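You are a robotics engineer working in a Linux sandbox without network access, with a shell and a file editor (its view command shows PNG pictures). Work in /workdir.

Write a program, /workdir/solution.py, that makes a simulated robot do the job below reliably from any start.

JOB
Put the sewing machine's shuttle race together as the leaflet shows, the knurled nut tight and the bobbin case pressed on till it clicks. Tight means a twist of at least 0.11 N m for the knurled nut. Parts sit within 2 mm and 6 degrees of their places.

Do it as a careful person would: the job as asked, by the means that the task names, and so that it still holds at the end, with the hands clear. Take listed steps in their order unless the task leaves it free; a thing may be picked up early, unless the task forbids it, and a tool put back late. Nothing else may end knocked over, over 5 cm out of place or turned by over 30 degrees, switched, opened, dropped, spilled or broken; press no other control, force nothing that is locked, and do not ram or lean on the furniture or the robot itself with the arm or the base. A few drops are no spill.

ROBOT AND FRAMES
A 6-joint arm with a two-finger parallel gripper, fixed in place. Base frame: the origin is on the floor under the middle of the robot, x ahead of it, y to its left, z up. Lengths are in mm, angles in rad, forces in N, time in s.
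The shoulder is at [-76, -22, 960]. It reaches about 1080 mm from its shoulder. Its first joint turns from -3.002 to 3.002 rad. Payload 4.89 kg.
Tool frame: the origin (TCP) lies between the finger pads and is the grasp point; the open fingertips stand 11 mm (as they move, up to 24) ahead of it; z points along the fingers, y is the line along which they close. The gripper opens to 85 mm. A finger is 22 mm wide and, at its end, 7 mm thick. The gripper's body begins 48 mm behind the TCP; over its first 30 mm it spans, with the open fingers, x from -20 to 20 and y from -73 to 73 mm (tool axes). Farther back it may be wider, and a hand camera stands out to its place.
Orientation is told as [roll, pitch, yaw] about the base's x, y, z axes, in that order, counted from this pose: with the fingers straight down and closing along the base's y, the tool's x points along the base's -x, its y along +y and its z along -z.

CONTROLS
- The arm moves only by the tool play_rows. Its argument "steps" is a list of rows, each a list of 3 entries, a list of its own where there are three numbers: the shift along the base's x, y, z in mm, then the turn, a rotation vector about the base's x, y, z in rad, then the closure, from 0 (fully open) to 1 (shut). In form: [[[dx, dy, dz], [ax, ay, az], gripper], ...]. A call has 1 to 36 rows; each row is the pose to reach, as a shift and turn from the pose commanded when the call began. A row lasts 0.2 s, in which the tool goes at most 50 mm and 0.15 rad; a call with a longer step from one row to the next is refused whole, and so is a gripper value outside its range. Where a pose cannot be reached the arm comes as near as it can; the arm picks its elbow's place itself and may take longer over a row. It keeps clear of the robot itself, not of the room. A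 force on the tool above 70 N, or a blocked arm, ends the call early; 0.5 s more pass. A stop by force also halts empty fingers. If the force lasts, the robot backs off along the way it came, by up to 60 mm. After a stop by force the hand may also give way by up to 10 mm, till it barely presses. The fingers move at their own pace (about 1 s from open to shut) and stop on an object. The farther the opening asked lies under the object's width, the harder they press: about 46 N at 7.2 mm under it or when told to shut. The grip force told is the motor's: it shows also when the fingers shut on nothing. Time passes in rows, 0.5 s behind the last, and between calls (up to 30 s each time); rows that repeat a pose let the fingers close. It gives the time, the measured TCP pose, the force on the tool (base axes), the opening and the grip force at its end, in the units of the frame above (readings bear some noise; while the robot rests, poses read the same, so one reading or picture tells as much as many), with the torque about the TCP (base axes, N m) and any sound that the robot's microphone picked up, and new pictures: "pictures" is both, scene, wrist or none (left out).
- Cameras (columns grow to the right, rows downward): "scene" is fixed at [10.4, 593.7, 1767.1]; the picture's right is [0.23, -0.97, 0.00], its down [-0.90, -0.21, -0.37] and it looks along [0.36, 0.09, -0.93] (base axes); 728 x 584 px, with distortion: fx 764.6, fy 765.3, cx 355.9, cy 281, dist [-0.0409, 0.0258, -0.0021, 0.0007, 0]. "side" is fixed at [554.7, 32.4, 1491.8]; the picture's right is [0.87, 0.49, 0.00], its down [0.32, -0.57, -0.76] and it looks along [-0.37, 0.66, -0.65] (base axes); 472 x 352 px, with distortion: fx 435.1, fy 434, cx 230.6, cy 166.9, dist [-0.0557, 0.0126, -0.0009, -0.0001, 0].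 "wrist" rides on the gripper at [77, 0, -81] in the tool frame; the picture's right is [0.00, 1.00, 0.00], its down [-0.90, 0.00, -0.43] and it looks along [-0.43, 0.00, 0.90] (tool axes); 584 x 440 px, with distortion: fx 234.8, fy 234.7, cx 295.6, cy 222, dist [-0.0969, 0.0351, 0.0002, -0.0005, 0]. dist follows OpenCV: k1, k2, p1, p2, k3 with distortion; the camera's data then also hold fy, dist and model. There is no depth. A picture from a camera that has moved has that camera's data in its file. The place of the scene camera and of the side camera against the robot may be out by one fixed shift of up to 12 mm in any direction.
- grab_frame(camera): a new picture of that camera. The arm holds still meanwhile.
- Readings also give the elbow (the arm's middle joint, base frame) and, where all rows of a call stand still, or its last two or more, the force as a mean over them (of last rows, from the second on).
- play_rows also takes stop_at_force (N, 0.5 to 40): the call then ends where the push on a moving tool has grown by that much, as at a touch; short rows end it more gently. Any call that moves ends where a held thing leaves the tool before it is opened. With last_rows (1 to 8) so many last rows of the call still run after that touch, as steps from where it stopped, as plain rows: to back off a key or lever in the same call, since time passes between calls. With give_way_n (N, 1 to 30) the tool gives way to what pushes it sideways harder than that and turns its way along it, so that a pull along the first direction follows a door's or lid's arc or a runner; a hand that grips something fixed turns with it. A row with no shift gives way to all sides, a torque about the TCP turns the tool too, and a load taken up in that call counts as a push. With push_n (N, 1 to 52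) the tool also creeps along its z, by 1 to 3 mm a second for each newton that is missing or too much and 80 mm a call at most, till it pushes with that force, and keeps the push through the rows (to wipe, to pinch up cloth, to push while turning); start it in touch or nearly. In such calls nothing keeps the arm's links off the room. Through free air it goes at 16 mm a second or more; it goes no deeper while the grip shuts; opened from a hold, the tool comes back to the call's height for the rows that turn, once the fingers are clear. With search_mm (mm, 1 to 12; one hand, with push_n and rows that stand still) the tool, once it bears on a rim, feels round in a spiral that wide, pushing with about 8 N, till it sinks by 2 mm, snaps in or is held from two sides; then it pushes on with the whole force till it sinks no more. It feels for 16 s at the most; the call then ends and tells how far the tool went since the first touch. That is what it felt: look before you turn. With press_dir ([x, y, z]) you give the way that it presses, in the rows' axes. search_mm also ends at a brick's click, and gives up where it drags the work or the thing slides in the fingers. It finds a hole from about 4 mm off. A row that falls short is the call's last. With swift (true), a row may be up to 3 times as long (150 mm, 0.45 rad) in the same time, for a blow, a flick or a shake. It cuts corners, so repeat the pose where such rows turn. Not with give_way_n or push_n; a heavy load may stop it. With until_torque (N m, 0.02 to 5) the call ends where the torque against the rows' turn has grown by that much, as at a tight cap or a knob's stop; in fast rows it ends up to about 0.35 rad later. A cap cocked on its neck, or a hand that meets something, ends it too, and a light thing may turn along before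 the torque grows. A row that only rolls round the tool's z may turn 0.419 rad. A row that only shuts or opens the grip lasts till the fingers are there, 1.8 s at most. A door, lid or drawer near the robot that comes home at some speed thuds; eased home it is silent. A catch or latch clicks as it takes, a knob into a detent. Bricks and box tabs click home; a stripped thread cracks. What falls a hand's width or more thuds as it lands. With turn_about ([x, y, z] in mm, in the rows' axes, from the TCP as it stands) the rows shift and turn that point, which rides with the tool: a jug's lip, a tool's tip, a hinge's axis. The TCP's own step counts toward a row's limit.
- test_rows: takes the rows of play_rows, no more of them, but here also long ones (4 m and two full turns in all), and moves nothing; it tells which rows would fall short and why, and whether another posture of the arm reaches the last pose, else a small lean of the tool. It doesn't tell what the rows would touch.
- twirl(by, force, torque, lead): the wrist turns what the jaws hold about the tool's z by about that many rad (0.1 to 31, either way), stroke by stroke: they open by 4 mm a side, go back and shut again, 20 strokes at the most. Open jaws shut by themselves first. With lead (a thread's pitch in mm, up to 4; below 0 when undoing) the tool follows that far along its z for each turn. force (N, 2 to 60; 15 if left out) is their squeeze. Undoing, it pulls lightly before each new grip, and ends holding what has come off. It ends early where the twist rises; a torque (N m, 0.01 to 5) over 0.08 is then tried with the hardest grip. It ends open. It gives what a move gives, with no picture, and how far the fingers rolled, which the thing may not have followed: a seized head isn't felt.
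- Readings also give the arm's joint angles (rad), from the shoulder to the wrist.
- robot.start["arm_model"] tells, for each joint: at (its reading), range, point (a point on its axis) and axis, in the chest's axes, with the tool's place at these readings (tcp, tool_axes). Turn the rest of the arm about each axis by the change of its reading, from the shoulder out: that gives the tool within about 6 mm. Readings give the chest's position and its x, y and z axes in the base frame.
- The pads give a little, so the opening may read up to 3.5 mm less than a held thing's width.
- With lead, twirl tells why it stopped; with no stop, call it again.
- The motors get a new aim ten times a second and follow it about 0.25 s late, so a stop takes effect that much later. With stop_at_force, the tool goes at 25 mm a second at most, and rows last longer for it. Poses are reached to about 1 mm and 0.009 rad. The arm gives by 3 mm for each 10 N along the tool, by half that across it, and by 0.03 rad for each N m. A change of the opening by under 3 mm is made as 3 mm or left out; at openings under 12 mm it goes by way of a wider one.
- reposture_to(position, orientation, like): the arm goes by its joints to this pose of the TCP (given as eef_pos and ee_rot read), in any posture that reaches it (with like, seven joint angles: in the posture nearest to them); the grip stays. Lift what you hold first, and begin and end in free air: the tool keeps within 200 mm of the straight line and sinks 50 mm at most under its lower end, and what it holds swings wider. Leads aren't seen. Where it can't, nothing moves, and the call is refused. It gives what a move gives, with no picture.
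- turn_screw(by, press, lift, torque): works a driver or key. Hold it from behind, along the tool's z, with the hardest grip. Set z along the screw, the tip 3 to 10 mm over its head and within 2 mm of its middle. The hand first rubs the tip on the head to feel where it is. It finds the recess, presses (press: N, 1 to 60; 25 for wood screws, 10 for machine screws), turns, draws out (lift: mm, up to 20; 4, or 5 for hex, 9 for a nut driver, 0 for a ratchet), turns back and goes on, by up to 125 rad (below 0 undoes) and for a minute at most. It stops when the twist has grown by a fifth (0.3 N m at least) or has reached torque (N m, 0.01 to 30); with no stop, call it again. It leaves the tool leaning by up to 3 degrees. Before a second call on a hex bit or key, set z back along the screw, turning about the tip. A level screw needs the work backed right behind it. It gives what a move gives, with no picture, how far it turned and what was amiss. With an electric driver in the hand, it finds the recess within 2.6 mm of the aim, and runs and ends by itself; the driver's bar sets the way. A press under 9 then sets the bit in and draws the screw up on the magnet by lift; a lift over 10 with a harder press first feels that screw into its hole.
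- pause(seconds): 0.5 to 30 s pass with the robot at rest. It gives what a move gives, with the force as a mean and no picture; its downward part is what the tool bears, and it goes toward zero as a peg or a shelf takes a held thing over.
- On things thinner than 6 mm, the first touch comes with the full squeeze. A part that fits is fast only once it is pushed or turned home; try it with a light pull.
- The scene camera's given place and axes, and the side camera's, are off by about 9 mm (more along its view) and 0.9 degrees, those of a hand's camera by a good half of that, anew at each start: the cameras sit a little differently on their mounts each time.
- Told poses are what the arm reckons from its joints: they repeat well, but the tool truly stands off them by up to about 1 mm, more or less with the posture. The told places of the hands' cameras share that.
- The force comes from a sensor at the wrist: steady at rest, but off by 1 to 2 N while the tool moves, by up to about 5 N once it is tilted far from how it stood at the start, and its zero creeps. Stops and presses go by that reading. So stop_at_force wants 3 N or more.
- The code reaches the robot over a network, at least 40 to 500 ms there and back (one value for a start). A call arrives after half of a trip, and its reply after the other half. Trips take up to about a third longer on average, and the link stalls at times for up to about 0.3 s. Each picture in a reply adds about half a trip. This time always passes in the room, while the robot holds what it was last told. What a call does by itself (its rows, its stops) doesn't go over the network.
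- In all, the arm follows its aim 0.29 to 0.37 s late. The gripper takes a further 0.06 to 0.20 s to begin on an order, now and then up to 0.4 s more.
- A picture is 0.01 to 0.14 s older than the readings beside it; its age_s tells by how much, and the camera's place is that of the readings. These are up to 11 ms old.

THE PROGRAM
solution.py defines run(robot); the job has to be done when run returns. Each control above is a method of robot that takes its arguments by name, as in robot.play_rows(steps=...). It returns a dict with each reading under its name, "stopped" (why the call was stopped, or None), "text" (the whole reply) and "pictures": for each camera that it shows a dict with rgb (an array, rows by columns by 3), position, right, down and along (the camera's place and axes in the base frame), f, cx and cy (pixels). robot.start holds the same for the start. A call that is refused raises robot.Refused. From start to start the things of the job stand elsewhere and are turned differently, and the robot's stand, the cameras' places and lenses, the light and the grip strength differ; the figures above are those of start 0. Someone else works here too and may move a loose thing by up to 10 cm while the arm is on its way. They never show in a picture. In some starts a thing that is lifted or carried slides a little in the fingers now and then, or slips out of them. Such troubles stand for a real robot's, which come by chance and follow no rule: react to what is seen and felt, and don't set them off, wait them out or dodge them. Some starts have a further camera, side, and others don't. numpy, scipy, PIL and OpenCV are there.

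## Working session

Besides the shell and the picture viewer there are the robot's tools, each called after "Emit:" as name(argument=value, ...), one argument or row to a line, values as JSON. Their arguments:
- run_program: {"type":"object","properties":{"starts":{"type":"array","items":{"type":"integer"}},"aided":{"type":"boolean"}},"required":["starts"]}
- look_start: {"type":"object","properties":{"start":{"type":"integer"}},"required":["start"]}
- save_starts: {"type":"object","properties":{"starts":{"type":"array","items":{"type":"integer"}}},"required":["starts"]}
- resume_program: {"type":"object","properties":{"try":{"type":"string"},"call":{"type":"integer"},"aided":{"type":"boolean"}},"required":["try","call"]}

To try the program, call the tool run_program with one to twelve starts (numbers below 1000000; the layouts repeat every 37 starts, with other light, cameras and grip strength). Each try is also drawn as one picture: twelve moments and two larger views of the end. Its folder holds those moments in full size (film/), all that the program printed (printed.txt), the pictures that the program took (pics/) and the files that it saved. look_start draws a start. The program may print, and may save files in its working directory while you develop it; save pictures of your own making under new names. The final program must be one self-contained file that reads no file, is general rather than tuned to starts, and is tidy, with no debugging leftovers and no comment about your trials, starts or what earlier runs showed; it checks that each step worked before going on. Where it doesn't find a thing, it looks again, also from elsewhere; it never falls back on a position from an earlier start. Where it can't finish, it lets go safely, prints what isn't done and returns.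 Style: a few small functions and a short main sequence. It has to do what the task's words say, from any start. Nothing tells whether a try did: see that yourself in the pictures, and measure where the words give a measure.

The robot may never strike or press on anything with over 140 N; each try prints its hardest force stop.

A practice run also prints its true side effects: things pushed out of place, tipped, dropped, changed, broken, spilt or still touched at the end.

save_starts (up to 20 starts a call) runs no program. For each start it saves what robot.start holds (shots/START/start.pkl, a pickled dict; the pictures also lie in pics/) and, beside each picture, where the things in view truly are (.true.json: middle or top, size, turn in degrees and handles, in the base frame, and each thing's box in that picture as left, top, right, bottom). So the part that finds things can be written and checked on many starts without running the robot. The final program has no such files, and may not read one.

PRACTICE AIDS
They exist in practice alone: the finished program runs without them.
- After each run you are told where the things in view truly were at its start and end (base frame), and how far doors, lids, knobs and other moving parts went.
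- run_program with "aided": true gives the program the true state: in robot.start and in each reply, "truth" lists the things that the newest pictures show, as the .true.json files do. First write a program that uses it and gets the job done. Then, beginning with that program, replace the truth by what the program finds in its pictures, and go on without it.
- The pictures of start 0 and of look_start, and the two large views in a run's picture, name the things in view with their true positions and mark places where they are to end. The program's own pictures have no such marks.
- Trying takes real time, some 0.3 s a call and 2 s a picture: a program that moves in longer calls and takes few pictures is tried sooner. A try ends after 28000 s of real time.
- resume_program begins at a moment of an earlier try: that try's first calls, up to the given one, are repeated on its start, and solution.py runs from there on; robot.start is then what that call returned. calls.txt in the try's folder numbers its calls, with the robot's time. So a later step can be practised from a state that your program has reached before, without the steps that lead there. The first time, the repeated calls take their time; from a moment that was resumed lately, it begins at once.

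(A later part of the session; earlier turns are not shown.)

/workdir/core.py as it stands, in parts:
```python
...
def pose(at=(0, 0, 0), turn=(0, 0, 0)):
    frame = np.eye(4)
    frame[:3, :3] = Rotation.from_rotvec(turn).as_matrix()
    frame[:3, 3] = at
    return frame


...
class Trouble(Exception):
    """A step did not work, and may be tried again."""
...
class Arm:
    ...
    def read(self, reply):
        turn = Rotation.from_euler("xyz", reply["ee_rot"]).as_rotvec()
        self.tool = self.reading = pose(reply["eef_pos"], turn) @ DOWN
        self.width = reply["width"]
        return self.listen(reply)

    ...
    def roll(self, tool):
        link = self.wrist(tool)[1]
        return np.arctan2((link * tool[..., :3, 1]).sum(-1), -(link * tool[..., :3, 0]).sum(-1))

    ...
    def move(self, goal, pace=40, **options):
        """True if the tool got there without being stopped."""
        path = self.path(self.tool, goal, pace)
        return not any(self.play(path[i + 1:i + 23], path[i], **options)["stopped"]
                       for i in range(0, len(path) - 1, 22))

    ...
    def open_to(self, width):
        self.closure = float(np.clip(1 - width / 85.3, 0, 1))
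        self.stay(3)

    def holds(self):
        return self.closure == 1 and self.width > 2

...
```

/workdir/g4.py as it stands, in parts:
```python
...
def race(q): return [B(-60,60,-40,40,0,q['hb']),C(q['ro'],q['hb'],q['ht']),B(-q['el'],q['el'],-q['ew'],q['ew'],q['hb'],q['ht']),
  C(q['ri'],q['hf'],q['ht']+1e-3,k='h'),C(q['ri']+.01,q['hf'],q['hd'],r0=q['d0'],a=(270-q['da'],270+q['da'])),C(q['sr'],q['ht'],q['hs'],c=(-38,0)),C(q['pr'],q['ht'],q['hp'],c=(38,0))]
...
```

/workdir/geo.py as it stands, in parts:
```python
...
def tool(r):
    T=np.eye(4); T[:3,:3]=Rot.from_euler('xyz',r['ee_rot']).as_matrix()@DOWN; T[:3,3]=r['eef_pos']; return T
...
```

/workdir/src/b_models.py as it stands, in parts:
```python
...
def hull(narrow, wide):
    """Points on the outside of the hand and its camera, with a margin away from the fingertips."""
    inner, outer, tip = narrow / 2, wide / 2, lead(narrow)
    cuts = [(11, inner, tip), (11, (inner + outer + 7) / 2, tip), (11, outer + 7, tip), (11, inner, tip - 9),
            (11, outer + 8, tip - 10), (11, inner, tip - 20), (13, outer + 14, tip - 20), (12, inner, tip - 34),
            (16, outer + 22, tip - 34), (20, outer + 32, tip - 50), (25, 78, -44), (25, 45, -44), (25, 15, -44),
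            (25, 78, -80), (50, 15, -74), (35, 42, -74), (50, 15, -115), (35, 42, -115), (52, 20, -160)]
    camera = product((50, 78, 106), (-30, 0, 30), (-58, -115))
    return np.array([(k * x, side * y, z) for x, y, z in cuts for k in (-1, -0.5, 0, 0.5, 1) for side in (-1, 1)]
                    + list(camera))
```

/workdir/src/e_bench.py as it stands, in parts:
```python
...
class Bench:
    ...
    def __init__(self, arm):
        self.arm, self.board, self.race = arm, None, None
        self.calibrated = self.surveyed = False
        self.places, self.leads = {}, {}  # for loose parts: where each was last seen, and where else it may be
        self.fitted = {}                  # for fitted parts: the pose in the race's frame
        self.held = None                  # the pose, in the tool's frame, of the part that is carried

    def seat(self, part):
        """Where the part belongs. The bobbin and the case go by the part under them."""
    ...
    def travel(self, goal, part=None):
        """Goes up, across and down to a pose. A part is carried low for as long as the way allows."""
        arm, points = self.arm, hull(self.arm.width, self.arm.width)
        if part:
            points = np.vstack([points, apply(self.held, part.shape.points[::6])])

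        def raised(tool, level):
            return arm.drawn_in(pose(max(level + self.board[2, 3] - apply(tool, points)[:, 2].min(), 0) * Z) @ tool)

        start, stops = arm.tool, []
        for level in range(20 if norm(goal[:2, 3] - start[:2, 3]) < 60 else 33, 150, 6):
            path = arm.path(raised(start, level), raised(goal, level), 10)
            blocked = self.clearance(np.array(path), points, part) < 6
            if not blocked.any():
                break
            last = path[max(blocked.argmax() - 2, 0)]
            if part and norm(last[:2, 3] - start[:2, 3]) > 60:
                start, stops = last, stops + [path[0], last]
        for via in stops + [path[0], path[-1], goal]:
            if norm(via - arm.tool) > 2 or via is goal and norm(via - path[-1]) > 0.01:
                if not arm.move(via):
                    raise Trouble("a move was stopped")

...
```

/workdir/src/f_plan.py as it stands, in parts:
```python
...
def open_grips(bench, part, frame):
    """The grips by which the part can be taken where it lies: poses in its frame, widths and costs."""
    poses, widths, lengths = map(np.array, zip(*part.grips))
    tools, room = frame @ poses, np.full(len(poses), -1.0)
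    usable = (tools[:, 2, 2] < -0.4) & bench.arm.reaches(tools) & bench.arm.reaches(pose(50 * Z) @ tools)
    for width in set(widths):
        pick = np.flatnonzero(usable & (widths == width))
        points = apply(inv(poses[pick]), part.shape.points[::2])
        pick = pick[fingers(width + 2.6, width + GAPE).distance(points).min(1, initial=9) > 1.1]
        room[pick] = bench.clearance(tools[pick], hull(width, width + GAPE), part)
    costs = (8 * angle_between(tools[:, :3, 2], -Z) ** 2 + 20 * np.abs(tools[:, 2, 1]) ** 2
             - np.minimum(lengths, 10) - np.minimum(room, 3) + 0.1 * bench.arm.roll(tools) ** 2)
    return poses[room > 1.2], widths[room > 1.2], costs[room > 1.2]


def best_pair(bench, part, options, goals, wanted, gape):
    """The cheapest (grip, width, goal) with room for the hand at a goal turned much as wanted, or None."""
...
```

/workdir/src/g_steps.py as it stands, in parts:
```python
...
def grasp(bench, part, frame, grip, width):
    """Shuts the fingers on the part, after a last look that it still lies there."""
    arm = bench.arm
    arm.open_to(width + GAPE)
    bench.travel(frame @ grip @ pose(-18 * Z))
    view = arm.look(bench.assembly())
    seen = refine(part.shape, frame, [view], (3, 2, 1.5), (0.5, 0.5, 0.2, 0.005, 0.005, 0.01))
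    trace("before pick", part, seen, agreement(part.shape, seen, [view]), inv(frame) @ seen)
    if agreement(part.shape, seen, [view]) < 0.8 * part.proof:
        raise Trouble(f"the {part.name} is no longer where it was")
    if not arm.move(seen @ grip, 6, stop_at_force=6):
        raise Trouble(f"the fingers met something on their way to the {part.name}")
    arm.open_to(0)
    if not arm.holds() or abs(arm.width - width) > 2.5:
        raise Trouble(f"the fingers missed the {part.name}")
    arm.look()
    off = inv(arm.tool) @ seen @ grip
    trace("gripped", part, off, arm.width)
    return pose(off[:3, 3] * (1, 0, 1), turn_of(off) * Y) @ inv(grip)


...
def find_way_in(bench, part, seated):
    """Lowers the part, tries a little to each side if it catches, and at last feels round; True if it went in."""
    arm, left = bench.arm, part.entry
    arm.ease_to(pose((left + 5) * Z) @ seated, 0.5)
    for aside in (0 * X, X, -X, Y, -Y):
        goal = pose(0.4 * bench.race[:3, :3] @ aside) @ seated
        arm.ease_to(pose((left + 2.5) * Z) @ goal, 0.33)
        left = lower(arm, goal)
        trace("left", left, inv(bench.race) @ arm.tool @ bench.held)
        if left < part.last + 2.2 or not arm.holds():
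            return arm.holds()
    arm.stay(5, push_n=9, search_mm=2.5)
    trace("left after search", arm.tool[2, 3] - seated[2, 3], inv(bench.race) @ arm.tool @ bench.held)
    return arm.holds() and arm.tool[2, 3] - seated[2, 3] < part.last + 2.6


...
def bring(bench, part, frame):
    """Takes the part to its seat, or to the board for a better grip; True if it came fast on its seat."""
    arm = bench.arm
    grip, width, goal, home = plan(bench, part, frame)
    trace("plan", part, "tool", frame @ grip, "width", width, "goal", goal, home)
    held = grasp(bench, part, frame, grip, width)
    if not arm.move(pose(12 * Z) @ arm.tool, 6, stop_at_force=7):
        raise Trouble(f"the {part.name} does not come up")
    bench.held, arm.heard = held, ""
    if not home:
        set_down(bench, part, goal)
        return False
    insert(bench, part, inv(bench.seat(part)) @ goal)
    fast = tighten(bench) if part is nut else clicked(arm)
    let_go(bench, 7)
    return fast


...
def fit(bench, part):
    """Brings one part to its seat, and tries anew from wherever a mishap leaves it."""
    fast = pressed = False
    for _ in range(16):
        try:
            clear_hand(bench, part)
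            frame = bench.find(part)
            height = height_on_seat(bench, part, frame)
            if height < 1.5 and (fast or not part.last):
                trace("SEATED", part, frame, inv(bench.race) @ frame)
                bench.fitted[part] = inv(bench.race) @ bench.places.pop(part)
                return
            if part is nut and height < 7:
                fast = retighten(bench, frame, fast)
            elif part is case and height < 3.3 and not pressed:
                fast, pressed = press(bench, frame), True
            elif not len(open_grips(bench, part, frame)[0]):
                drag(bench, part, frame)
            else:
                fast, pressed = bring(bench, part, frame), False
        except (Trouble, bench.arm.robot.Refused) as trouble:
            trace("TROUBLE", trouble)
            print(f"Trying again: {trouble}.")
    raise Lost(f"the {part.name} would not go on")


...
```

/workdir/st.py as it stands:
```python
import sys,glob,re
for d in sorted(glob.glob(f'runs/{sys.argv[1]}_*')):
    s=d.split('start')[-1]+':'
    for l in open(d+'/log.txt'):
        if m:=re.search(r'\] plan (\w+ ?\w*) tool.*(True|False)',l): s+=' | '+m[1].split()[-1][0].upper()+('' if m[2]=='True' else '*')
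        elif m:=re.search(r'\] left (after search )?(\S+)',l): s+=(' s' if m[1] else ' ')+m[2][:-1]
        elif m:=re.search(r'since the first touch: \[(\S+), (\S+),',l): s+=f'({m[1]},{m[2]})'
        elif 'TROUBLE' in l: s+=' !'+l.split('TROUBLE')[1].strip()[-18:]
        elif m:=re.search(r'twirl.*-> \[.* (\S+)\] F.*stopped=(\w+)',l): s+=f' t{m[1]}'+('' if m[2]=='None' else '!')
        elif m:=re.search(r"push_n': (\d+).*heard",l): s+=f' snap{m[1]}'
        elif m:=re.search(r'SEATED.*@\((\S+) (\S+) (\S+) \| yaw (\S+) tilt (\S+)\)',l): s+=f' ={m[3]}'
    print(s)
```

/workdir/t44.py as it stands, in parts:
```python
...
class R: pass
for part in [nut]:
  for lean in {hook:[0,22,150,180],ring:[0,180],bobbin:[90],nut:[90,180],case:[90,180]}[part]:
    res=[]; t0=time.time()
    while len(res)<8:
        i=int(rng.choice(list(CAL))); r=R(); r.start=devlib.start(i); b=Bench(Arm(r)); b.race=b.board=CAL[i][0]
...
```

```bash
cd /workdir && python3 - <<'E'
def sub(p,a,b):
    s=open(p).read(); assert a in s,(p,a); open(p,'w').write(s.replace(a,b))
sub('src/b_models.py','''    cuts = [(11, inner, tip), (11, (inner + outer + 7) / 2, tip), (11, outer + 7, tip), (11, inner, tip - 9),
            (11, outer + 8, tip - 10), (11, inner, tip - 20), (13, outer + 14, tip - 20), (12, inner, tip - 34),
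            (16, outer + 22, tip - 34), (20, outer + 32, tip - 50), (25, 78, -44), (25, 45, -44), (25, 15, -44),
            (25, 78, -80), (50, 15, -74), (35, 42, -74), (50, 15, -115), (35, 42, -115), (52, 20, -160)]
''','''    cuts = [(11, y, tip - back) for y in (inner, (inner + outer + 7) / 2, outer + 7) for back in (0, 3, 6, 10, 14)]
    cuts += [(11, outer + 10, tip - 10), (12, outer + 13, tip - 14), (11, inner, tip - 20), (13, outer + 14, tip - 20),
             (12, inner, tip - 34), (16, outer + 22, tip - 34), (20, outer + 32, tip - 50),
             (25, 78, -44), (25, 45, -44), (25, 15, -44), (25, 78, -80),
             (50, 15, -74), (35, 42, -74), (50, 15, -115), (35, 42, -115), (52, 20, -160)]
''')
sub('src/e_bench.py','''        self.held = None                  # the pose, in the tool's frame, of the part that is carried
''','''        self.held = None                  # the pose, in the tool's frame, of the part that is carried
        self.balked = []                  # tool poses at which the fingers failed to get at the present part
''')
sub('src/e_bench.py','''                    raise Trouble("a move was stopped")''','''                    raise Trouble(f"the {part.name} slipped out" if part and not arm.holds() else "a move was stopped")''')
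sub('src/f_plan.py','''             - np.minimum(lengths, 10) - np.minimum(room, 3) + 0.1 * bench.arm.roll(tools) ** 2)
    return poses[room > 1.2], widths[room > 1.2], costs[room > 1.2]
''','''             - np.minimum(lengths, 10) - np.minimum(room, 3) + 0.1 * bench.arm.roll(tools) ** 2
             + sum(4 * (tools[:, :3, 1] @ tool[:3, 1]) ** 8 for tool in bench.balked))
    roomy = room > 1.2 + np.clip(room.max() - 2.2, 0, 1.5 * len(bench.balked))
    return poses[roomy], widths[roomy], costs[roomy]
''')
sub('src/g_steps.py','''    if not arm.move(seen @ grip, 6, stop_at_force=6):
        raise Trouble(f"the fingers met something on their way to the {part.name}")
    arm.open_to(0)
    if not arm.holds() or abs(arm.width - width) > 2.5:
        raise Trouble(f"the fingers missed the {part.name}")
''','''    bench.balked.append(seen @ grip)
    if not arm.move(seen @ grip, 6, stop_at_force=6):
        raise Trouble(f"the fingers met something on their way to the {part.name}")
    arm.open_to(0)
    if not arm.holds() or abs(arm.width - width) > 2.5:
        raise Trouble(f"the fingers missed the {part.name}")
    bench.balked.clear()
''')
sub('src/g_steps.py','''    for aside in (0 * X, X, -X, Y, -Y):
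        goal = pose(0.4 * bench.race[:3, :3] @ aside) @ seated
''','''    for x, y in ((0, 0), (0.4, 0), (-0.4, 0), (0, 0.4), (0, -0.4), (0.8, 0.8), (-0.8, 0.8), (-0.8, -0.8), (0.8, -0.8)):
        goal = pose(bench.race[:3, :3] @ (x, y, 0)) @ seated
''')
sub('src/g_steps.py','''        raise Trouble(f"the {part.name} does not come up")''','''        raise Trouble(f"the {part.name} " + ("does not come up" if arm.holds() else "slipped out"))''')
sub('src/g_steps.py','for _ in range(16):','for _ in range(24):')
E
python3 build.py; sed -i 's/^for part in \[nut\]:/for part in PARTS:/; s/len(res)<8/len(res)<6/' t44.py; (OMP_NUM_THREADS=1 timeout 570 python3 t44.py 2 > o0.txt & OMP_NUM_THREADS=1 timeout 570 python3 t33.py 1 > o1.txt; wait); cat o0.txt o1.txt
```

```text
shuttle hook 0 [0, 0, 0, 0, 0, 0] 2
shuttle hook 22 [0, 0, 1, 0, 0, 1] 2
shuttle hook 150 [1, 2, 1, 'L0(-205,124;0)', 2, 1] 3
shuttle hook 180 [2, 2, 2, 2, 2, 1] 3
bobbin 90 [1, 1, 1, 2, 1, 1] 12
race ring 0 [0, 0, 0, 0, 0, 0] 5
race ring 180 [1, 1, 1, 1, 1, 1] 11
knurled nut 90 [2, 1, 1, 2, 1, 2] 21
knurled nut 180 [2, 3, 2, 2, 2, 2] 39
bobbin case 90 [1, 1, 2, 1, 1, 1] 14
bobbin case 180 [2, 2, 2, 2, 2, 2] 27
shuttle hook block 0 [] 2
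shuttle hook beside 1 [(150, -51, -64, 0)] 2
bobbin block 0 [] 9
bobbin beside 1 [(90, -77, 0, 0)] 16
race ring block 0 [] 6
race ring beside 0 [] 5
knurled nut block 2 [(90, 41, -18, 0), (90, -39, 19, 0)] 26
knurled nut beside 1 [(90, -78, 4, 0)] 28
bobbin case block 4 [(0, -40, 24, 0), (0, 50, -19, 0), (0, -38, 28, 0), (90, 34, -20, 0)] 28
bobbin case beside 1 [(90, 26, -61, 0)] 24
```

```bash
cd /workdir && cat > build.py <<'E'
import glob,sys,ast
files=sorted(glob.glob('/workdir/src/[a-y]_*.py'))
s=''.join(open(f).read() for f in files)
open('/workdir/core.py','w').write(s)
c=''.join(open(f).read() for f in files[:-1]); drop=set()
for n in ast.walk(ast.parse(c)):
    if isinstance(n,ast.Expr) and isinstance(n.value,ast.Call) and getattr(n.value.func,'id','')=='trace': drop|=set(range(n.lineno,n.end_lineno+1))
c=''.join(l for i,l in enumerate(c.splitlines(True),1) if i not in drop); ast.parse(c); assert 'trace' not in c
open('/workdir/clean.py','w').write(c)
if sys.argv[1:]==['clean']: open('/workdir/solution.py','w').write(c)
elif len(sys.argv)>1: open('/workdir/solution.py','w').write(s+''.join(open('/workdir/'+f).read() for f in sys.argv[1:]))
E
python3 build.py dev.py; wc clean.py
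```

```text
 1181  7845 59353 clean.py
```

Emit:
run_program(
  starts=[101,106,111,112,114,115,117,118,119,120,121,123],
  aided=true,
)

```text
start 101: the program ran to its end; ended at 813 s after 262 calls; force stops 0; side effects: none; picture: runs/019_start101/film.png
truly, at the start (base frame, mm): shuttle hook middle [493.0, 464.0, 777.0], turned 106.0 degrees; orange bobbin middle [272.0, 654.0, 781.0], turned -45.0 degrees; race ring middle [459.0, 688.0, 770.0], turned 132.0 degrees; knurled nut middle [438.0, 437.0, 775.0], turned 29.0 degrees; bobbin case middle [381.0, 763.0, 767.0], turned -148.0 degrees; shuttle race block middle [378.0, 619.0, 792.0], turned -45.0 degrees; shuttle race work board middle [371.0, 612.0, 768.0], turned -45.0 degrees
truly, at the end (base frame, mm): shuttle hook middle [382.0, 621.0, 803.0], turned -43.0 degrees; orange bobbin middle [379.0, 619.0, 806.0], turned -47.0 degrees; race ring middle [379.0, 619.0, 809.0], turned -45.0 degrees; knurled nut middle [352.0, 646.0, 816.0], turned 13.0 degrees; bobbin case middle [384.0, 623.0, 809.0], turned -45.0 degrees; shuttle race block middle [379.0, 619.0, 792.0], turned -45.0 degrees; shuttle race work board middle [371.0, 612.0, 768.0], turned -45.0 degrees; shuttle race leaflet middle [488.0, 856.0, 891.0], turned -45.0 degrees; left table drawer middle [291.0, 715.0, 666.0], slid to 0.0 (shut 0.0, open 240.0)
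truly, parts that move: left table drawer slides from 0 (shut) to 240 (open) mm: 0 at the start, 0 to 0 on the way, 0 at the end; table leaf turns from 0 (shut) to 119 (open) degrees: -0 at the start, -0 to -0 on the way, -0 at the end; needle bar slides from -3 (shut) to 29 (open) mm: 29 at the start, 29 to 29 on the way, 29 at the end; foot pressure screw turns from -180 (shut) to 180 (open) degrees: 0 at the start, 0 to 0 on the way, 0 at the end; presser foot slides from 0 (shut) to 10 (open) mm: 1 at the start, 1 to 1 on the way, 1 at the end; slide plate slides from 0 (shut) to 52 (open) mm: 0 at the start, 0 to 0 on the way, 0 at the end; stitch length lever turns from 30 (shut) to -28 (open) degrees: 22 at the start, 22 to 22 on the way, 22 at the end
The shuttle race is together.
calls 262 pics 88 clock 813.1 cpu 154

start 106: the program ran to its end; ended at 1011 s after 316 calls; force stops 0; side effects: none; picture: runs/019_start106/film.png
truly, at the start (base frame, mm): shuttle hook middle [362.0, 561.0, 777.0], turned -32.0 degrees; orange bobbin middle [413.0, 584.0, 781.0], turned -45.0 degrees; race ring middle [446.0, 686.0, 779.0], turned -49.0 degrees; knurled nut middle [285.0, 709.0, 766.0], turned 40.0 degrees; bobbin case middle [489.0, 442.0, 776.0], turned 132.0 degrees; shuttle race block middle [520.0, 548.0, 792.0], turned -45.0 degrees; shuttle race work board middle [512.0, 541.0, 768.0], turned -45.0 degrees
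truly, at the end (base frame, mm): shuttle hook middle [522.0, 552.0, 803.0], turned -47.0 degrees; orange bobbin middle [519.0, 550.0, 806.0], turned -19.0 degrees; race ring middle [520.0, 549.0, 809.0], turned -45.0 degrees; knurled nut middle [492.0, 575.0, 816.0], turned 26.0 degrees; bobbin case middle [524.0, 554.0, 809.0], turned -44.0 degrees; shuttle race block middle [519.0, 549.0, 792.0], turned -45.0 degrees; shuttle race work board middle [512.0, 541.0, 768.0], turned -45.0 degrees; shuttle race leaflet middle [629.0, 785.0, 891.0], turned -45.0 degrees; left table drawer middle [432.0, 645.0, 666.0], slid to 0.0 (shut 0.0, open 240.0)
truly, parts that move: left table drawer slides from 0 (shut) to 240 (open) mm: 0 at the start, 0 to 0 on the way, 0 at the end; table leaf turns from 0 (shut) to 119 (open) degrees: -0 at the start, -0 to -0 on the way, -0 at the end; needle bar slides from -3 (shut) to 29 (open) mm: 29 at the start, 29 to 29 on the way, 29 at the end; presser foot slides from 0 (shut) to 10 (open) mm: 1 at the start, 1 to 1 on the way, 1 at the end; slide plate slides from 0 (shut) to 52 (open) mm: 0 at the start, 0 to 0 on the way, 0 at the end; stitch length lever turns from 30 (shut) to -28 (open) degrees: 22 at the start, 22 to 22 on the way, 22 at the end
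Trying again: the bobbin slipped out.
Trying again: the bobbin case slipped out.
Trying again: the bobbin case slipped out.
The shuttle race is together.
calls 316 pics 105 clock 1010.5 cpu 200

start 111: the program ran to its end; ended at 917 s after 308 calls; force stops 0; side effects: none; picture: runs/019_start111/film.png
truly, at the start (base frame, mm): shuttle hook middle [374.0, 773.0, 783.0], turned 126.0 degrees; orange bobbin middle [308.0, 689.0, 781.0], turned -45.0 degrees; race ring middle [540.0, 619.0, 778.0], turned -144.0 degrees; knurled nut middle [363.0, 605.0, 775.0], turned 165.0 degrees; bobbin case middle [222.0, 703.0, 776.0], turned -147.0 degrees
truly, at the end (base frame, mm): shuttle hook middle [416.0, 658.0, 803.0], turned -42.0 degrees; orange bobbin middle [414.0, 655.0, 806.0], turned -45.0 degrees; race ring middle [413.0, 655.0, 809.0], turned -45.0 degrees; knurled nut middle [387.0, 682.0, 816.0], turned 147.0 degrees; bobbin case middle [419.0, 660.0, 809.0], turned -45.0 degrees; shuttle race block middle [414.0, 655.0, 792.0], turned -45.0 degrees; shuttle race work board middle [407.0, 647.0, 768.0], turned -45.0 degrees; shuttle race leaflet middle [523.0, 891.0, 891.0], turned -45.0 degrees; left table drawer middle [326.0, 750.0, 666.0], slid to 0.0 (shut 0.0, open 240.0); phone pouch middle [803.0, 745.0, 765.0], its own corners [[667.0, 659.0, 759.0], [733.0, 592.0, 759.0], [930.0, 779.0, 761.0], [850.0, 885.0, 764.0]], 100% lying open
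truly, parts that move: left table drawer slides from 0 (shut) to 240 (open) mm: 0 at the start, 0 to 0 on the way, 0 at the end; table leaf turns from 0 (shut) to 119 (open) degrees: -0 at the start, -0 to -0 on the way, -0 at the end; thread take-up lever slides from -35 (shut) to 12 (open) mm: -35 at the start, -35 to -35 on the way, -35 at the end; needle bar slides from -3 (shut) to 29 (open) mm: 29 at the start, 29 to 29 on the way, 29 at the end; thread tension dial turns from -120 (shut) to 120 (open) degrees: 0 at the start, 0 to 0 on the way, 0 at the end; foot pressure screw turns from -180 (shut) to 180 (open) degrees: 0 at the start, 0 to 0 on the way, 0 at the end; presser foot slides from 0 (shut) to 10 (open) mm: 1 at the start, 1 to 1 on the way, 1 at the end; slide plate slides from 0 (shut) to 52 (open) mm: 0 at the start, 0 to 0 on the way, 0 at the end
Trying again: the bobbin case slipped out.
The shuttle race is together.
calls 308 pics 96 clock 917.2 cpu 181

start 112: the program ran to its end; ended at 795 s after 247 calls; force stops 0; side effects: none; picture: runs/019_start112/film.png
truly, at the start (base frame, mm): shuttle hook middle [807.0, 185.0, 777.0], turned -178.0 degrees; orange bobbin middle [855.0, 220.0, 781.0], turned -90.0 degrees; race ring middle [841.0, -105.0, 770.0], turned 77.0 degrees; knurled nut middle [813.0, -8.0, 775.0], turned 30.0 degrees; bobbin case middle [967.0, 313.0, 776.0], turned 132.0 degrees
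truly, at the end (base frame, mm): shuttle hook middle [909.0, 118.0, 803.0], turned -91.0 degrees; orange bobbin middle [905.0, 118.0, 806.0], turned -90.0 degrees; race ring middle [905.0, 118.0, 809.0], turned -90.0 degrees; knurled nut middle [905.0, 156.0, 816.0], turned 17.0 degrees; bobbin case middle [912.0, 118.0, 809.0], turned -88.0 degrees; shuttle race block middle [905.0, 118.0, 792.0], turned -90.0 degrees; shuttle race work board middle [895.0, 119.0, 768.0], turned -90.0 degrees; shuttle race leaflet middle [1150.0, 210.0, 891.0], turned -90.0 degrees; left table drawer middle [911.0, 250.0, 666.0], slid to 0.0 (shut 0.0, open 240.0)
truly, parts that move: left table drawer slides from 0 (shut) to 240 (open) mm: 0 at the start, 0 to 0 on the way, 0 at the end; table leaf turns from 0 (shut) to 119 (open) degrees: -0 at the start, -0 to -0 on the way, -0 at the end; needle bar slides from -3 (shut) to 29 (open) mm: 29 at the start, 29 to 29 on the way, 29 at the end; slide plate slides from 0 (shut) to 52 (open) mm: 0 at the start, 0 to 0 on the way, 0 at the end; presser foot slides from 0 (shut) to 10 (open) mm: 1 at the start, 1 to 1 on the way, 1 at the end; thread take-up lever slides from -35 (shut) to 12 (open) mm: -35 at the start, -35 to -35 on the way, -35 at the end; thread tension dial turns from -120 (shut) to 120 (open) degrees: 0 at the start, 0 to 0 on the way, 0 at the end
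The shuttle race is together.
calls 247 pics 83 clock 795.1 cpu 150

start 114: the program ran to its end; ended at 737 s after 240 calls; force stops 0; side effects: none; picture: runs/019_start114/film.png
truly, at the start (base frame, mm): shuttle hook middle [484.0, 586.0, 777.0], turned -57.0 degrees; orange bobbin middle [378.0, 760.0, 781.0], turned -45.0 degrees; race ring middle [402.0, 685.0, 773.0], turned -48.0 degrees; knurled nut middle [621.0, 539.0, 766.0], turned -129.0 degrees; bobbin case middle [256.0, 855.0, 767.0], turned 149.0 degrees; shuttle race block middle [484.0, 725.0, 792.0], turned -45.0 degrees; shuttle race work board middle [477.0, 718.0, 768.0], turned -45.0 degrees
truly, at the end (base frame, mm): shuttle hook middle [487.0, 727.0, 803.0], turned -44.0 degrees; orange bobbin middle [484.0, 725.0, 806.0], turned -45.0 degrees; race ring middle [484.0, 725.0, 809.0], turned -45.0 degrees; knurled nut middle [457.0, 752.0, 816.0], turned -129.0 degrees; bobbin case middle [489.0, 730.0, 809.0], turned -46.0 degrees; shuttle race block middle [484.0, 725.0, 792.0], turned -45.0 degrees; shuttle race work board middle [477.0, 718.0, 768.0], turned -45.0 degrees; shuttle race leaflet middle [593.0, 962.0, 891.0], turned -45.0 degrees; left table drawer middle [397.0, 821.0, 666.0], slid to 0.0 (shut 0.0, open 240.0)
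truly, parts that move: left table drawer slides from 0 (shut) to 240 (open) mm: 0 at the start, 0 to 0 on the way, 0 at the end; table leaf turns from 0 (shut) to 119 (open) degrees: -0 at the start, -0 to -0 on the way, -0 at the end; needle bar slides from -3 (shut) to 29 (open) mm: 29 at the start, 29 to 29 on the way, 29 at the end; thread tension dial turns from -120 (shut) to 120 (open) degrees: 0 at the start, 0 to 0 on the way, 0 at the end; foot pressure screw turns from -180 (shut) to 180 (open) degrees: 0 at the start, 0 to 0 on the way, 0 at the end; presser foot slides from 0 (shut) to 10 (open) mm: 1 at the start, 1 to 1 on the way, 1 at the end; slide plate slides from 0 (shut) to 52 (open) mm: 0 at the start, 0 to 0 on the way, 0 at the end; stitch length lever turns from 30 (shut) to -28 (open) degrees: 22 at the start, 22 to 22 on the way, 22 at the end
The shuttle race is together.
calls 240 pics 83 clock 737.1 cpu 151

start 115: the program ran to its end; ended at 853 s after 293 calls; force stops 0; side effects: none; picture: runs/019_start115/film.png
truly, at the start (base frame, mm): shuttle hook middle [320.0, 699.0, 777.0], turned 63.0 degrees; orange bobbin middle [414.0, 654.0, 781.0], turned -45.0 degrees; race ring middle [565.0, 452.0, 773.0], turned 166.0 degrees; knurled nut middle [748.0, 468.0, 766.0], turned 137.0 degrees; bobbin case middle [397.0, 832.0, 767.0], turned -11.0 degrees
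truly, at the end (base frame, mm): shuttle hook middle [522.0, 622.0, 803.0], turned -48.0 degrees; orange bobbin middle [520.0, 620.0, 806.0], turned -46.0 degrees; race ring middle [520.0, 619.0, 809.0], turned -45.0 degrees; knurled nut middle [493.0, 646.0, 816.0], turned 115.0 degrees; bobbin case middle [524.0, 624.0, 809.0], turned -44.0 degrees; shuttle race block middle [520.0, 619.0, 792.0], turned -44.0 degrees; shuttle race work board middle [513.0, 612.0, 768.0], turned -45.0 degrees; shuttle race leaflet middle [629.0, 856.0, 891.0], turned -45.0 degrees; left table drawer middle [432.0, 715.0, 666.0], slid to 0.0 (shut 0.0, open 240.0)
truly, parts that move: left table drawer slides from 0 (shut) to 240 (open) mm: 0 at the start, 0 to 0 on the way, 0 at the end; table leaf turns from 0 (shut) to 119 (open) degrees: -0 at the start, -0 to -0 on the way, -0 at the end; stitch length lever turns from 30 (shut) to -28 (open) degrees: 22 at the start, 22 to 22 on the way, 22 at the end; presser foot slides from 0 (shut) to 10 (open) mm: 1 at the start, 1 to 1 on the way, 1 at the end; needle bar slides from -3 (shut) to 29 (open) mm: 29 at the start, 29 to 29 on the way, 29 at the end
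The shuttle race is together.
calls 293 pics 93 clock 853.1 cpu 158

start 117: the program ran to its end; ended at 762 s after 234 calls; force stops 0; side effects: none; picture: runs/019_start117/film.png
truly, at the start (base frame, mm): shuttle hook middle [752.0, 617.0, 768.0], turned 78.0 degrees; orange bobbin middle [449.0, 689.0, 781.0], turned -45.0 degrees; race ring middle [421.0, 778.0, 773.0], turned -6.0 degrees; knurled nut middle [636.0, 486.0, 775.0], turned -134.0 degrees; bobbin case middle [664.0, 685.0, 767.0], turned 162.0 degrees
truly, at the end (base frame, mm): shuttle hook middle [557.0, 657.0, 803.0], turned -46.0 degrees; orange bobbin middle [554.0, 654.0, 806.0], turned -45.0 degrees; race ring middle [554.0, 654.0, 809.0], turned -44.0 degrees; knurled nut middle [528.0, 681.0, 816.0], turned -144.0 degrees; bobbin case middle [559.0, 659.0, 809.0], turned -44.0 degrees; shuttle race block middle [555.0, 654.0, 792.0], turned -45.0 degrees; shuttle race work board middle [548.0, 647.0, 768.0], turned -45.0 degrees; shuttle race leaflet middle [664.0, 891.0, 891.0], turned -45.0 degrees; left table drawer middle [468.0, 750.0, 666.0], slid to 0.0 (shut 0.0, open 240.0); phone pouch middle [945.0, 745.0, 765.0], its own corners [[808.0, 659.0, 759.0], [875.0, 592.0, 759.0], [1071.0, 779.0, 761.0], [992.0, 885.0, 764.0]], 100% lying open
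truly, parts that move: left table drawer slides from 0 (shut) to 240 (open) mm: 0 at the start, 0 to 0 on the way, 0 at the end; table leaf turns from 0 (shut) to 119 (open) degrees: -0 at the start, -0 to -0 on the way, -0 at the end; needle bar slides from -3 (shut) to 29 (open) mm: 29 at the start, 29 to 29 on the way, 29 at the end; foot pressure screw turns from -180 (shut) to 180 (open) degrees: 0 at the start, 0 to 0 on the way, 0 at the end; slide plate slides from 0 (shut) to 52 (open) mm: 0 at the start, 0 to 0 on the way, 0 at the end; presser foot slides from 0 (shut) to 10 (open) mm: 1 at the start, 1 to 1 on the way, 1 at the end; stitch length lever turns from 30 (shut) to -28 (open) degrees: 22 at the start, 22 to 22 on the way, 22 at the end; thread take-up lever slides from -35 (shut) to 12 (open) mm: -35 at the start, -35 to -35 on the way, -35 at the end
The shuttle race is together.
calls 234 pics 78 clock 762.3 cpu 148

start 118: the program ran to its end; ended at 1768 s after 640 calls; force stops 0; side effects: none; picture: runs/019_start118/film.png
truly, at the start (base frame, mm): shuttle hook middle [522.0, 711.0, 768.0], turned -53.0 degrees; orange bobbin middle [308.0, 689.0, 781.0], turned -45.0 degrees; race ring middle [564.0, 519.0, 773.0], turned 166.0 degrees; knurled nut middle [436.0, 728.0, 775.0], turned 115.0 degrees; bobbin case middle [224.0, 783.0, 767.0], turned 118.0 degrees; shuttle race block middle [414.0, 654.0, 792.0], turned -45.0 degrees; shuttle race work board middle [407.0, 647.0, 768.0], turned -45.0 degrees
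truly, at the end (base frame, mm): shuttle hook middle [417.0, 657.0, 803.0], turned -45.0 degrees; orange bobbin middle [414.0, 655.0, 806.0], turned -46.0 degrees; race ring middle [414.0, 654.0, 809.0], turned -45.0 degrees; knurled nut middle [386.0, 681.0, 816.0], turned 110.0 degrees; bobbin case middle [473.0, 551.0, 776.0], turned -44.0 degrees; shuttle race block middle [413.0, 654.0, 792.0], turned -45.0 degrees; shuttle race work board middle [407.0, 647.0, 768.0], turned -45.0 degrees; shuttle race leaflet middle [523.0, 891.0, 891.0], turned -45.0 degrees; left table drawer middle [326.0, 750.0, 666.0], slid to 0.0 (shut 0.0, open 240.0); phone pouch middle [803.0, 745.0, 765.0], its own corners [[667.0, 659.0, 759.0], [733.0, 592.0, 759.0], [930.0, 779.0, 761.0], [850.0, 885.0, 764.0]], 100% lying open
truly, parts that move: left table drawer slides from 0 (shut) to 240 (open) mm: 0 at the start, 0 to 0 on the way, 0 at the end; table leaf turns from 0 (shut) to 119 (open) degrees: -0 at the start, -0 to -0 on the way, -0 at the end; foot pressure screw turns from -180 (shut) to 180 (open) degrees: 0 at the start, 0 to 0 on the way, 0 at the end; presser foot slides from 0 (shut) to 10 (open) mm: 1 at the start, 1 to 1 on the way, 1 at the end; stitch length lever turns from 30 (shut) to -28 (open) degrees: 22 at the start, 22 to 22 on the way, 22 at the end; needle bar slides from -3 (shut) to 29 (open) mm: 29 at the start, 29 to 29 on the way, 29 at the end
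Stopped: the bobbin case would not go on. Not done: bobbin case
calls 640 pics 200 clock 1767.7 cpu 401

start 119: the program ran to its end; ended at 739 s after 213 calls; force stops 0; side effects: none; picture: runs/019_start119/film.png
truly, at the start (base frame, mm): shuttle hook middle [281.0, 805.0, 768.0], turned 0.0 degrees; orange bobbin middle [378.0, 689.0, 781.0], turned -45.0 degrees; race ring middle [706.0, 556.0, 769.0], turned -139.0 degrees; knurled nut middle [686.0, 625.0, 766.0], turned -14.0 degrees; bobbin case middle [476.0, 785.0, 776.0], turned 55.0 degrees; shuttle race block middle [484.0, 654.0, 792.0], turned -45.0 degrees; shuttle race work board middle [477.0, 647.0, 768.0], turned -45.0 degrees
truly, at the end (base frame, mm): shuttle hook middle [487.0, 657.0, 803.0], turned -45.0 degrees; orange bobbin middle [485.0, 654.0, 806.0], turned -45.0 degrees; race ring middle [485.0, 654.0, 809.0], turned -45.0 degrees; knurled nut middle [457.0, 681.0, 816.0], turned -28.0 degrees; bobbin case middle [490.0, 659.0, 809.0], turned -44.0 degrees; shuttle race block middle [484.0, 654.0, 792.0], turned -45.0 degrees; shuttle race work board middle [477.0, 647.0, 768.0], turned -45.0 degrees; shuttle race leaflet middle [594.0, 891.0, 891.0], turned -45.0 degrees; left table drawer middle [397.0, 750.0, 666.0], slid to 0.0 (shut 0.0, open 240.0); phone pouch middle [874.0, 745.0, 765.0], its own corners [[737.0, 659.0, 759.0], [804.0, 592.0, 759.0], [1000.0, 779.0, 761.0], [921.0, 885.0, 764.0]], 100% lying open
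truly, parts that move: left table drawer slides from 0 (shut) to 240 (open) mm: 0 at the start, 0 to 0 on the way, 0 at the end; table leaf turns from 0 (shut) to 119 (open) degrees: -0 at the start, -0 to -0 on the way, -0 at the end; thread take-up lever slides from -35 (shut) to 12 (open) mm: -35 at the start, -35 to -35 on the way, -35 at the end; needle bar slides from -3 (shut) to 29 (open) mm: 29 at the start, 29 to 29 on the way, 29 at the end; thread tension dial turns from -120 (shut) to 120 (open) degrees: 0 at the start, 0 to 0 on the way, 0 at the end; foot pressure screw turns from -180 (shut) to 180 (open) degrees: 0 at the start, 0 to 0 on the way, 0 at the end; presser foot slides from 0 (shut) to 10 (open) mm: 1 at the start, 1 to 1 on the way, 1 at the end; slide plate slides from 0 (shut) to 52 (open) mm: 0 at the start, 0 to 0 on the way, 0 at the end
The shuttle race is together.
calls 213 pics 70 clock 738.6 cpu 138

start 120: the program ran to its end; ended at 818 s after 266 calls; force stops 0; side effects: none; picture: runs/019_start120/film.png
truly, at the start (base frame, mm): shuttle hook middle [372.0, 787.0, 768.0], turned -14.0 degrees; orange bobbin middle [414.0, 654.0, 781.0], turned -45.0 degrees; race ring middle [578.0, 685.0, 773.0], turned -39.0 degrees; knurled nut middle [431.0, 752.0, 775.0], turned -5.0 degrees; bobbin case middle [484.0, 548.0, 776.0], turned 133.0 degrees
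truly, at the end (base frame, mm): shuttle hook middle [522.0, 621.0, 803.0], turned -45.0 degrees; orange bobbin middle [520.0, 618.0, 806.0], turned -45.0 degrees; race ring middle [520.0, 618.0, 809.0], turned -45.0 degrees; knurled nut middle [493.0, 646.0, 816.0], turned -37.0 degrees; bobbin case middle [524.0, 623.0, 809.0], turned -45.0 degrees; shuttle race block middle [520.0, 619.0, 792.0], turned -45.0 degrees; shuttle race work board middle [513.0, 612.0, 768.0], turned -45.0 degrees; shuttle race leaflet middle [629.0, 856.0, 891.0], turned -45.0 degrees; left table drawer middle [432.0, 715.0, 666.0], slid to 0.0 (shut 0.0, open 240.0); phone pouch middle [909.0, 710.0, 765.0], its own corners [[773.0, 623.0, 759.0], [839.0, 557.0, 759.0], [1036.0, 744.0, 761.0], [957.0, 849.0, 764.0]], 100% lying open
truly, parts that move: left table drawer slides from 0 (shut) to 240 (open) mm: 0 at the start, 0 to 0 on the way, 0 at the end; table leaf turns from 0 (shut) to 119 (open) degrees: -0 at the start, -0 to -0 on the way, -0 at the end; foot pressure screw turns from -180 (shut) to 180 (open) degrees: 0 at the start, 0 to 0 on the way, 0 at the end; stitch length lever turns from 30 (shut) to -28 (open) degrees: 22 at the start, 22 to 22 on the way, 22 at the end; presser foot slides from 0 (shut) to 10 (open) mm: 1 at the start, 1 to 1 on the way, 1 at the end; needle bar slides from -3 (shut) to 29 (open) mm: 29 at the start, 29 to 29 on the way, 29 at the end
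Trying again: the shuttle hook slipped out.
Trying again: the knurled nut slipped out.
The shuttle race is together.
calls 266 pics 86 clock 817.7 cpu 163

start 121: the program ran to its end; ended at 882 s after 273 calls; force stops 0; side effects: none; picture: runs/019_start121/film.png
truly, at the start (base frame, mm): shuttle hook middle [440.0, 745.0, 777.0], turned 165.0 degrees; orange bobbin middle [343.0, 654.0, 781.0], turned -45.0 degrees; race ring middle [607.0, 455.0, 769.0], turned 92.0 degrees; knurled nut middle [494.0, 725.0, 767.0], turned 137.0 degrees; bobbin case middle [352.0, 793.0, 776.0], turned -8.0 degrees; shuttle race block middle [449.0, 619.0, 792.0], turned -45.0 degrees; shuttle race work board middle [442.0, 612.0, 768.0], turned -45.0 degrees
truly, at the end (base frame, mm): shuttle hook middle [451.0, 622.0, 803.0], turned -45.0 degrees; orange bobbin middle [448.0, 619.0, 806.0], turned -47.0 degrees; race ring middle [449.0, 618.0, 809.0], turned -45.0 degrees; knurled nut middle [422.0, 645.0, 816.0], turned 58.0 degrees; bobbin case middle [453.0, 624.0, 809.0], turned -44.0 degrees; shuttle race block middle [448.0, 618.0, 792.0], turned -45.0 degrees; shuttle race work board middle [442.0, 612.0, 768.0], turned -45.0 degrees; shuttle race leaflet middle [558.0, 856.0, 891.0], turned -45.0 degrees; left table drawer middle [362.0, 715.0, 666.0], slid to 0.0 (shut 0.0, open 240.0); phone pouch middle [839.0, 710.0, 765.0], its own corners [[702.0, 623.0, 759.0], [768.0, 557.0, 759.0], [965.0, 744.0, 761.0], [886.0, 849.0, 764.0]], 100% lying open
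truly, parts that move: left table drawer slides from 0 (shut) to 240 (open) mm: 0 at the start, 0 to 0 on the way, 0 at the end; table leaf turns from 0 (shut) to 119 (open) degrees: -0 at the start, -0 to -0 on the way, -0 at the end; needle bar slides from -3 (shut) to 29 (open) mm: 29 at the start, 29 to 29 on the way, 29 at the end; presser foot slides from 0 (shut) to 10 (open) mm: 1 at the start, 1 to 1 on the way, 1 at the end
Trying again: the knurled nut slipped out.
The shuttle race is together.
calls 273 pics 87 clock 881.5 cpu 156

start 123: the program ran to its end; ended at 1259 s after 407 calls; force stops 0; side effects: none; picture: runs/019_start123/film.png
truly, at the start (base frame, mm): shuttle hook middle [201.0, 782.0, 768.0], turned 16.0 degrees; orange bobbin middle [308.0, 689.0, 781.0], turned -45.0 degrees; race ring middle [573.0, 612.0, 773.0], turned 162.0 degrees; knurled nut middle [460.0, 766.0, 767.0], turned -52.0 degrees; bobbin case middle [436.0, 499.0, 776.0], turned -123.0 degrees; shuttle race block middle [414.0, 654.0, 792.0], turned -45.0 degrees; shuttle race work board middle [407.0, 647.0, 768.0], turned -45.0 degrees
truly, at the end (base frame, mm): shuttle hook middle [417.0, 657.0, 803.0], turned -45.0 degrees; orange bobbin middle [415.0, 654.0, 806.0], turned -62.0 degrees; race ring middle [414.0, 654.0, 809.0], turned -45.0 degrees; knurled nut middle [387.0, 681.0, 816.0], turned -179.0 degrees; bobbin case middle [419.0, 659.0, 809.0], turned -43.0 degrees; shuttle race block middle [414.0, 654.0, 792.0], turned -45.0 degrees; shuttle race work board middle [407.0, 647.0, 768.0], turned -45.0 degrees; shuttle race leaflet middle [523.0, 891.0, 891.0], turned -45.0 degrees; left table drawer middle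 [326.0, 750.0, 666.0], slid to 0.0 (shut 0.0, open 240.0); phone pouch middle [803.0, 745.0, 765.0], its own corners [[667.0, 659.0, 759.0], [733.0, 592.0, 759.0], [930.0, 779.0, 761.0], [850.0, 885.0, 764.0]], 100% lying open
truly, parts that move: left table drawer slides from 0 (shut) to 240 (open) mm: 0 at the start, 0 to 0 on the way, 0 at the end; table leaf turns from 0 (shut) to 119 (open) degrees: -0 at the start, -0 to -0 on the way, -0 at the end; presser foot slides from 0 (shut) to 10 (open) mm: 1 at the start, 1 to 1 on the way, 1 at the end; needle bar slides from -3 (shut) to 29 (open) mm: 29 at the start, 29 to 29 on the way, 29 at the end; thread tension dial turns from -120 (shut) to 120 (open) degrees: 0 at the start, 0 to 0 on the way, 0 at the end; slide plate slides from 0 (shut) to 52 (open) mm: 0 at the start, 0 to 0 on the way, 0 at the end
Trying again: the shuttle hook slipped out.
Trying again: the bobbin slipped out.
Trying again: the knurled nut slipped out.
The shuttle race is together.
calls 407 pics 140 clock 1258.9 cpu 314
```

```bash
cd /workdir && python3 st.py 019 | head -80 && wc -l src/*.py
```

```text
101: | H 7.9 9.9 -0.1 | H 9.6 9.7 0.0 =26.3 | B -0.7 =34.3 | R 0.1 =36.1 | N 4.9 t70.3 t69.1 t69.4! =41.8 | C* | C 0.9 snap24 =33.2
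106: | H -0.0 =26.4 | B 11.3 !bobbin slipped out =34.3 | R -0.0 =36.8 | N 5.9 t72.2 t70.6 t70.7! =42.2 | C !n case slipped out | C* | C* !n case slipped out | C 1.7 snap34 =33.2
111: | H -0.4 =26.5 | B -0.0 =33.3 | R 0.4 =36.6 | N 5.0 t71.4 t69.3 t68.6! =41.8 | C !n case slipped out | C* | C* | C 0.9 snap24 =32.7
112: | H -0.0 =26.5 | B -0.3 =34.1 | R 4.6 6.0 5.6 5.3 4.6 5.2 4.8 0.3 =36.5 | N 5.4 t71.9 t70.7 t70.3! =41.9 | C* | C 1.3 snap34 =33.5
114: | H -0.1 =26.4 | B -0.1 =34.2 | R -0.3 =36.6 | N 5.4 t72.1 t71.2 t70.7! =41.9 | C 11.2 11.4 11.3 11.3 1.4 snap24 =33.2
115: | H 0.0 =26.8 | B 0.1 =34.3 | R 14.2 12.9 13.8 13.7 13.3 13.5 13.0 12.6 13.0(-3.5,1.1) s2.6 0.3 =36.9 | N 5.6 t74.8 t73.3 t72.6! =42.0 | C* | C* | C 1.4 snap24 =33.7
117: | H 10.2 10.1 0.7 =26.5 | B -0.2 =34.1 | R 0.5 =36.5 | N 6.0 t73.5 t71.8 t71.5! =42.4 | C* | C 1.3 snap24 =33.4
118: | H 0.4 =26.6 | B 0.1 =34.6 | R 0.2 =37.2 | N 5.6 t74.9 t72.7! =42.5 | C* | C* | C* | C* | C* | C* | C* | C* | C* | C* | C* | C* | C* | C* | C* | C* | C* | C* | C* | C* | C* | C* | C* | C*
119: | H -0.0 =25.9 | B -0.2 =34.3 | R 0.3 =36.4 | N 4.9 t72.4 t71.1 t71.1! =41.9 | C 1.0 snap34 =33.2
120: | H !e hook slipped out | H -0.6 =25.9 | B -0.6 =33.8 | R 0.1 =36.4 | N !ed nut slipped out | N 5.2 t71.8 t70.5 t70.4! =41.7 | C* | C 0.7 snap34 =32.7
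121: | H -0.1 =26.5 | B -0.2 =34.6 | R -0.0 =36.5 | N* | N* !ed nut slipped out | N* | N 5.0 t72.4 t71.3 t71.9! =42.1 | C 1.3 snap14 =33.3
123: | H !e hook slipped out | H -0.1 =26.0 | B !bobbin slipped out | B -0.9 =33.6 | R -0.1 =35.9 | N* | N* !ed nut slipped out | N* | N* | N 4.6 t71.2 t69.4 t69.6! =40.4 | C 10.9 1.0 snap34 =33.1
  142 src/a_shapes.py
   58 src/b_models.py
  220 src/c_vision.py
  148 src/c_wparts.py
  115 src/d_arm.py
  184 src/e_bench.py
   74 src/f_plan.py
  254 src/g_steps.py
    4 src/y_trace.py
 1199 total
```

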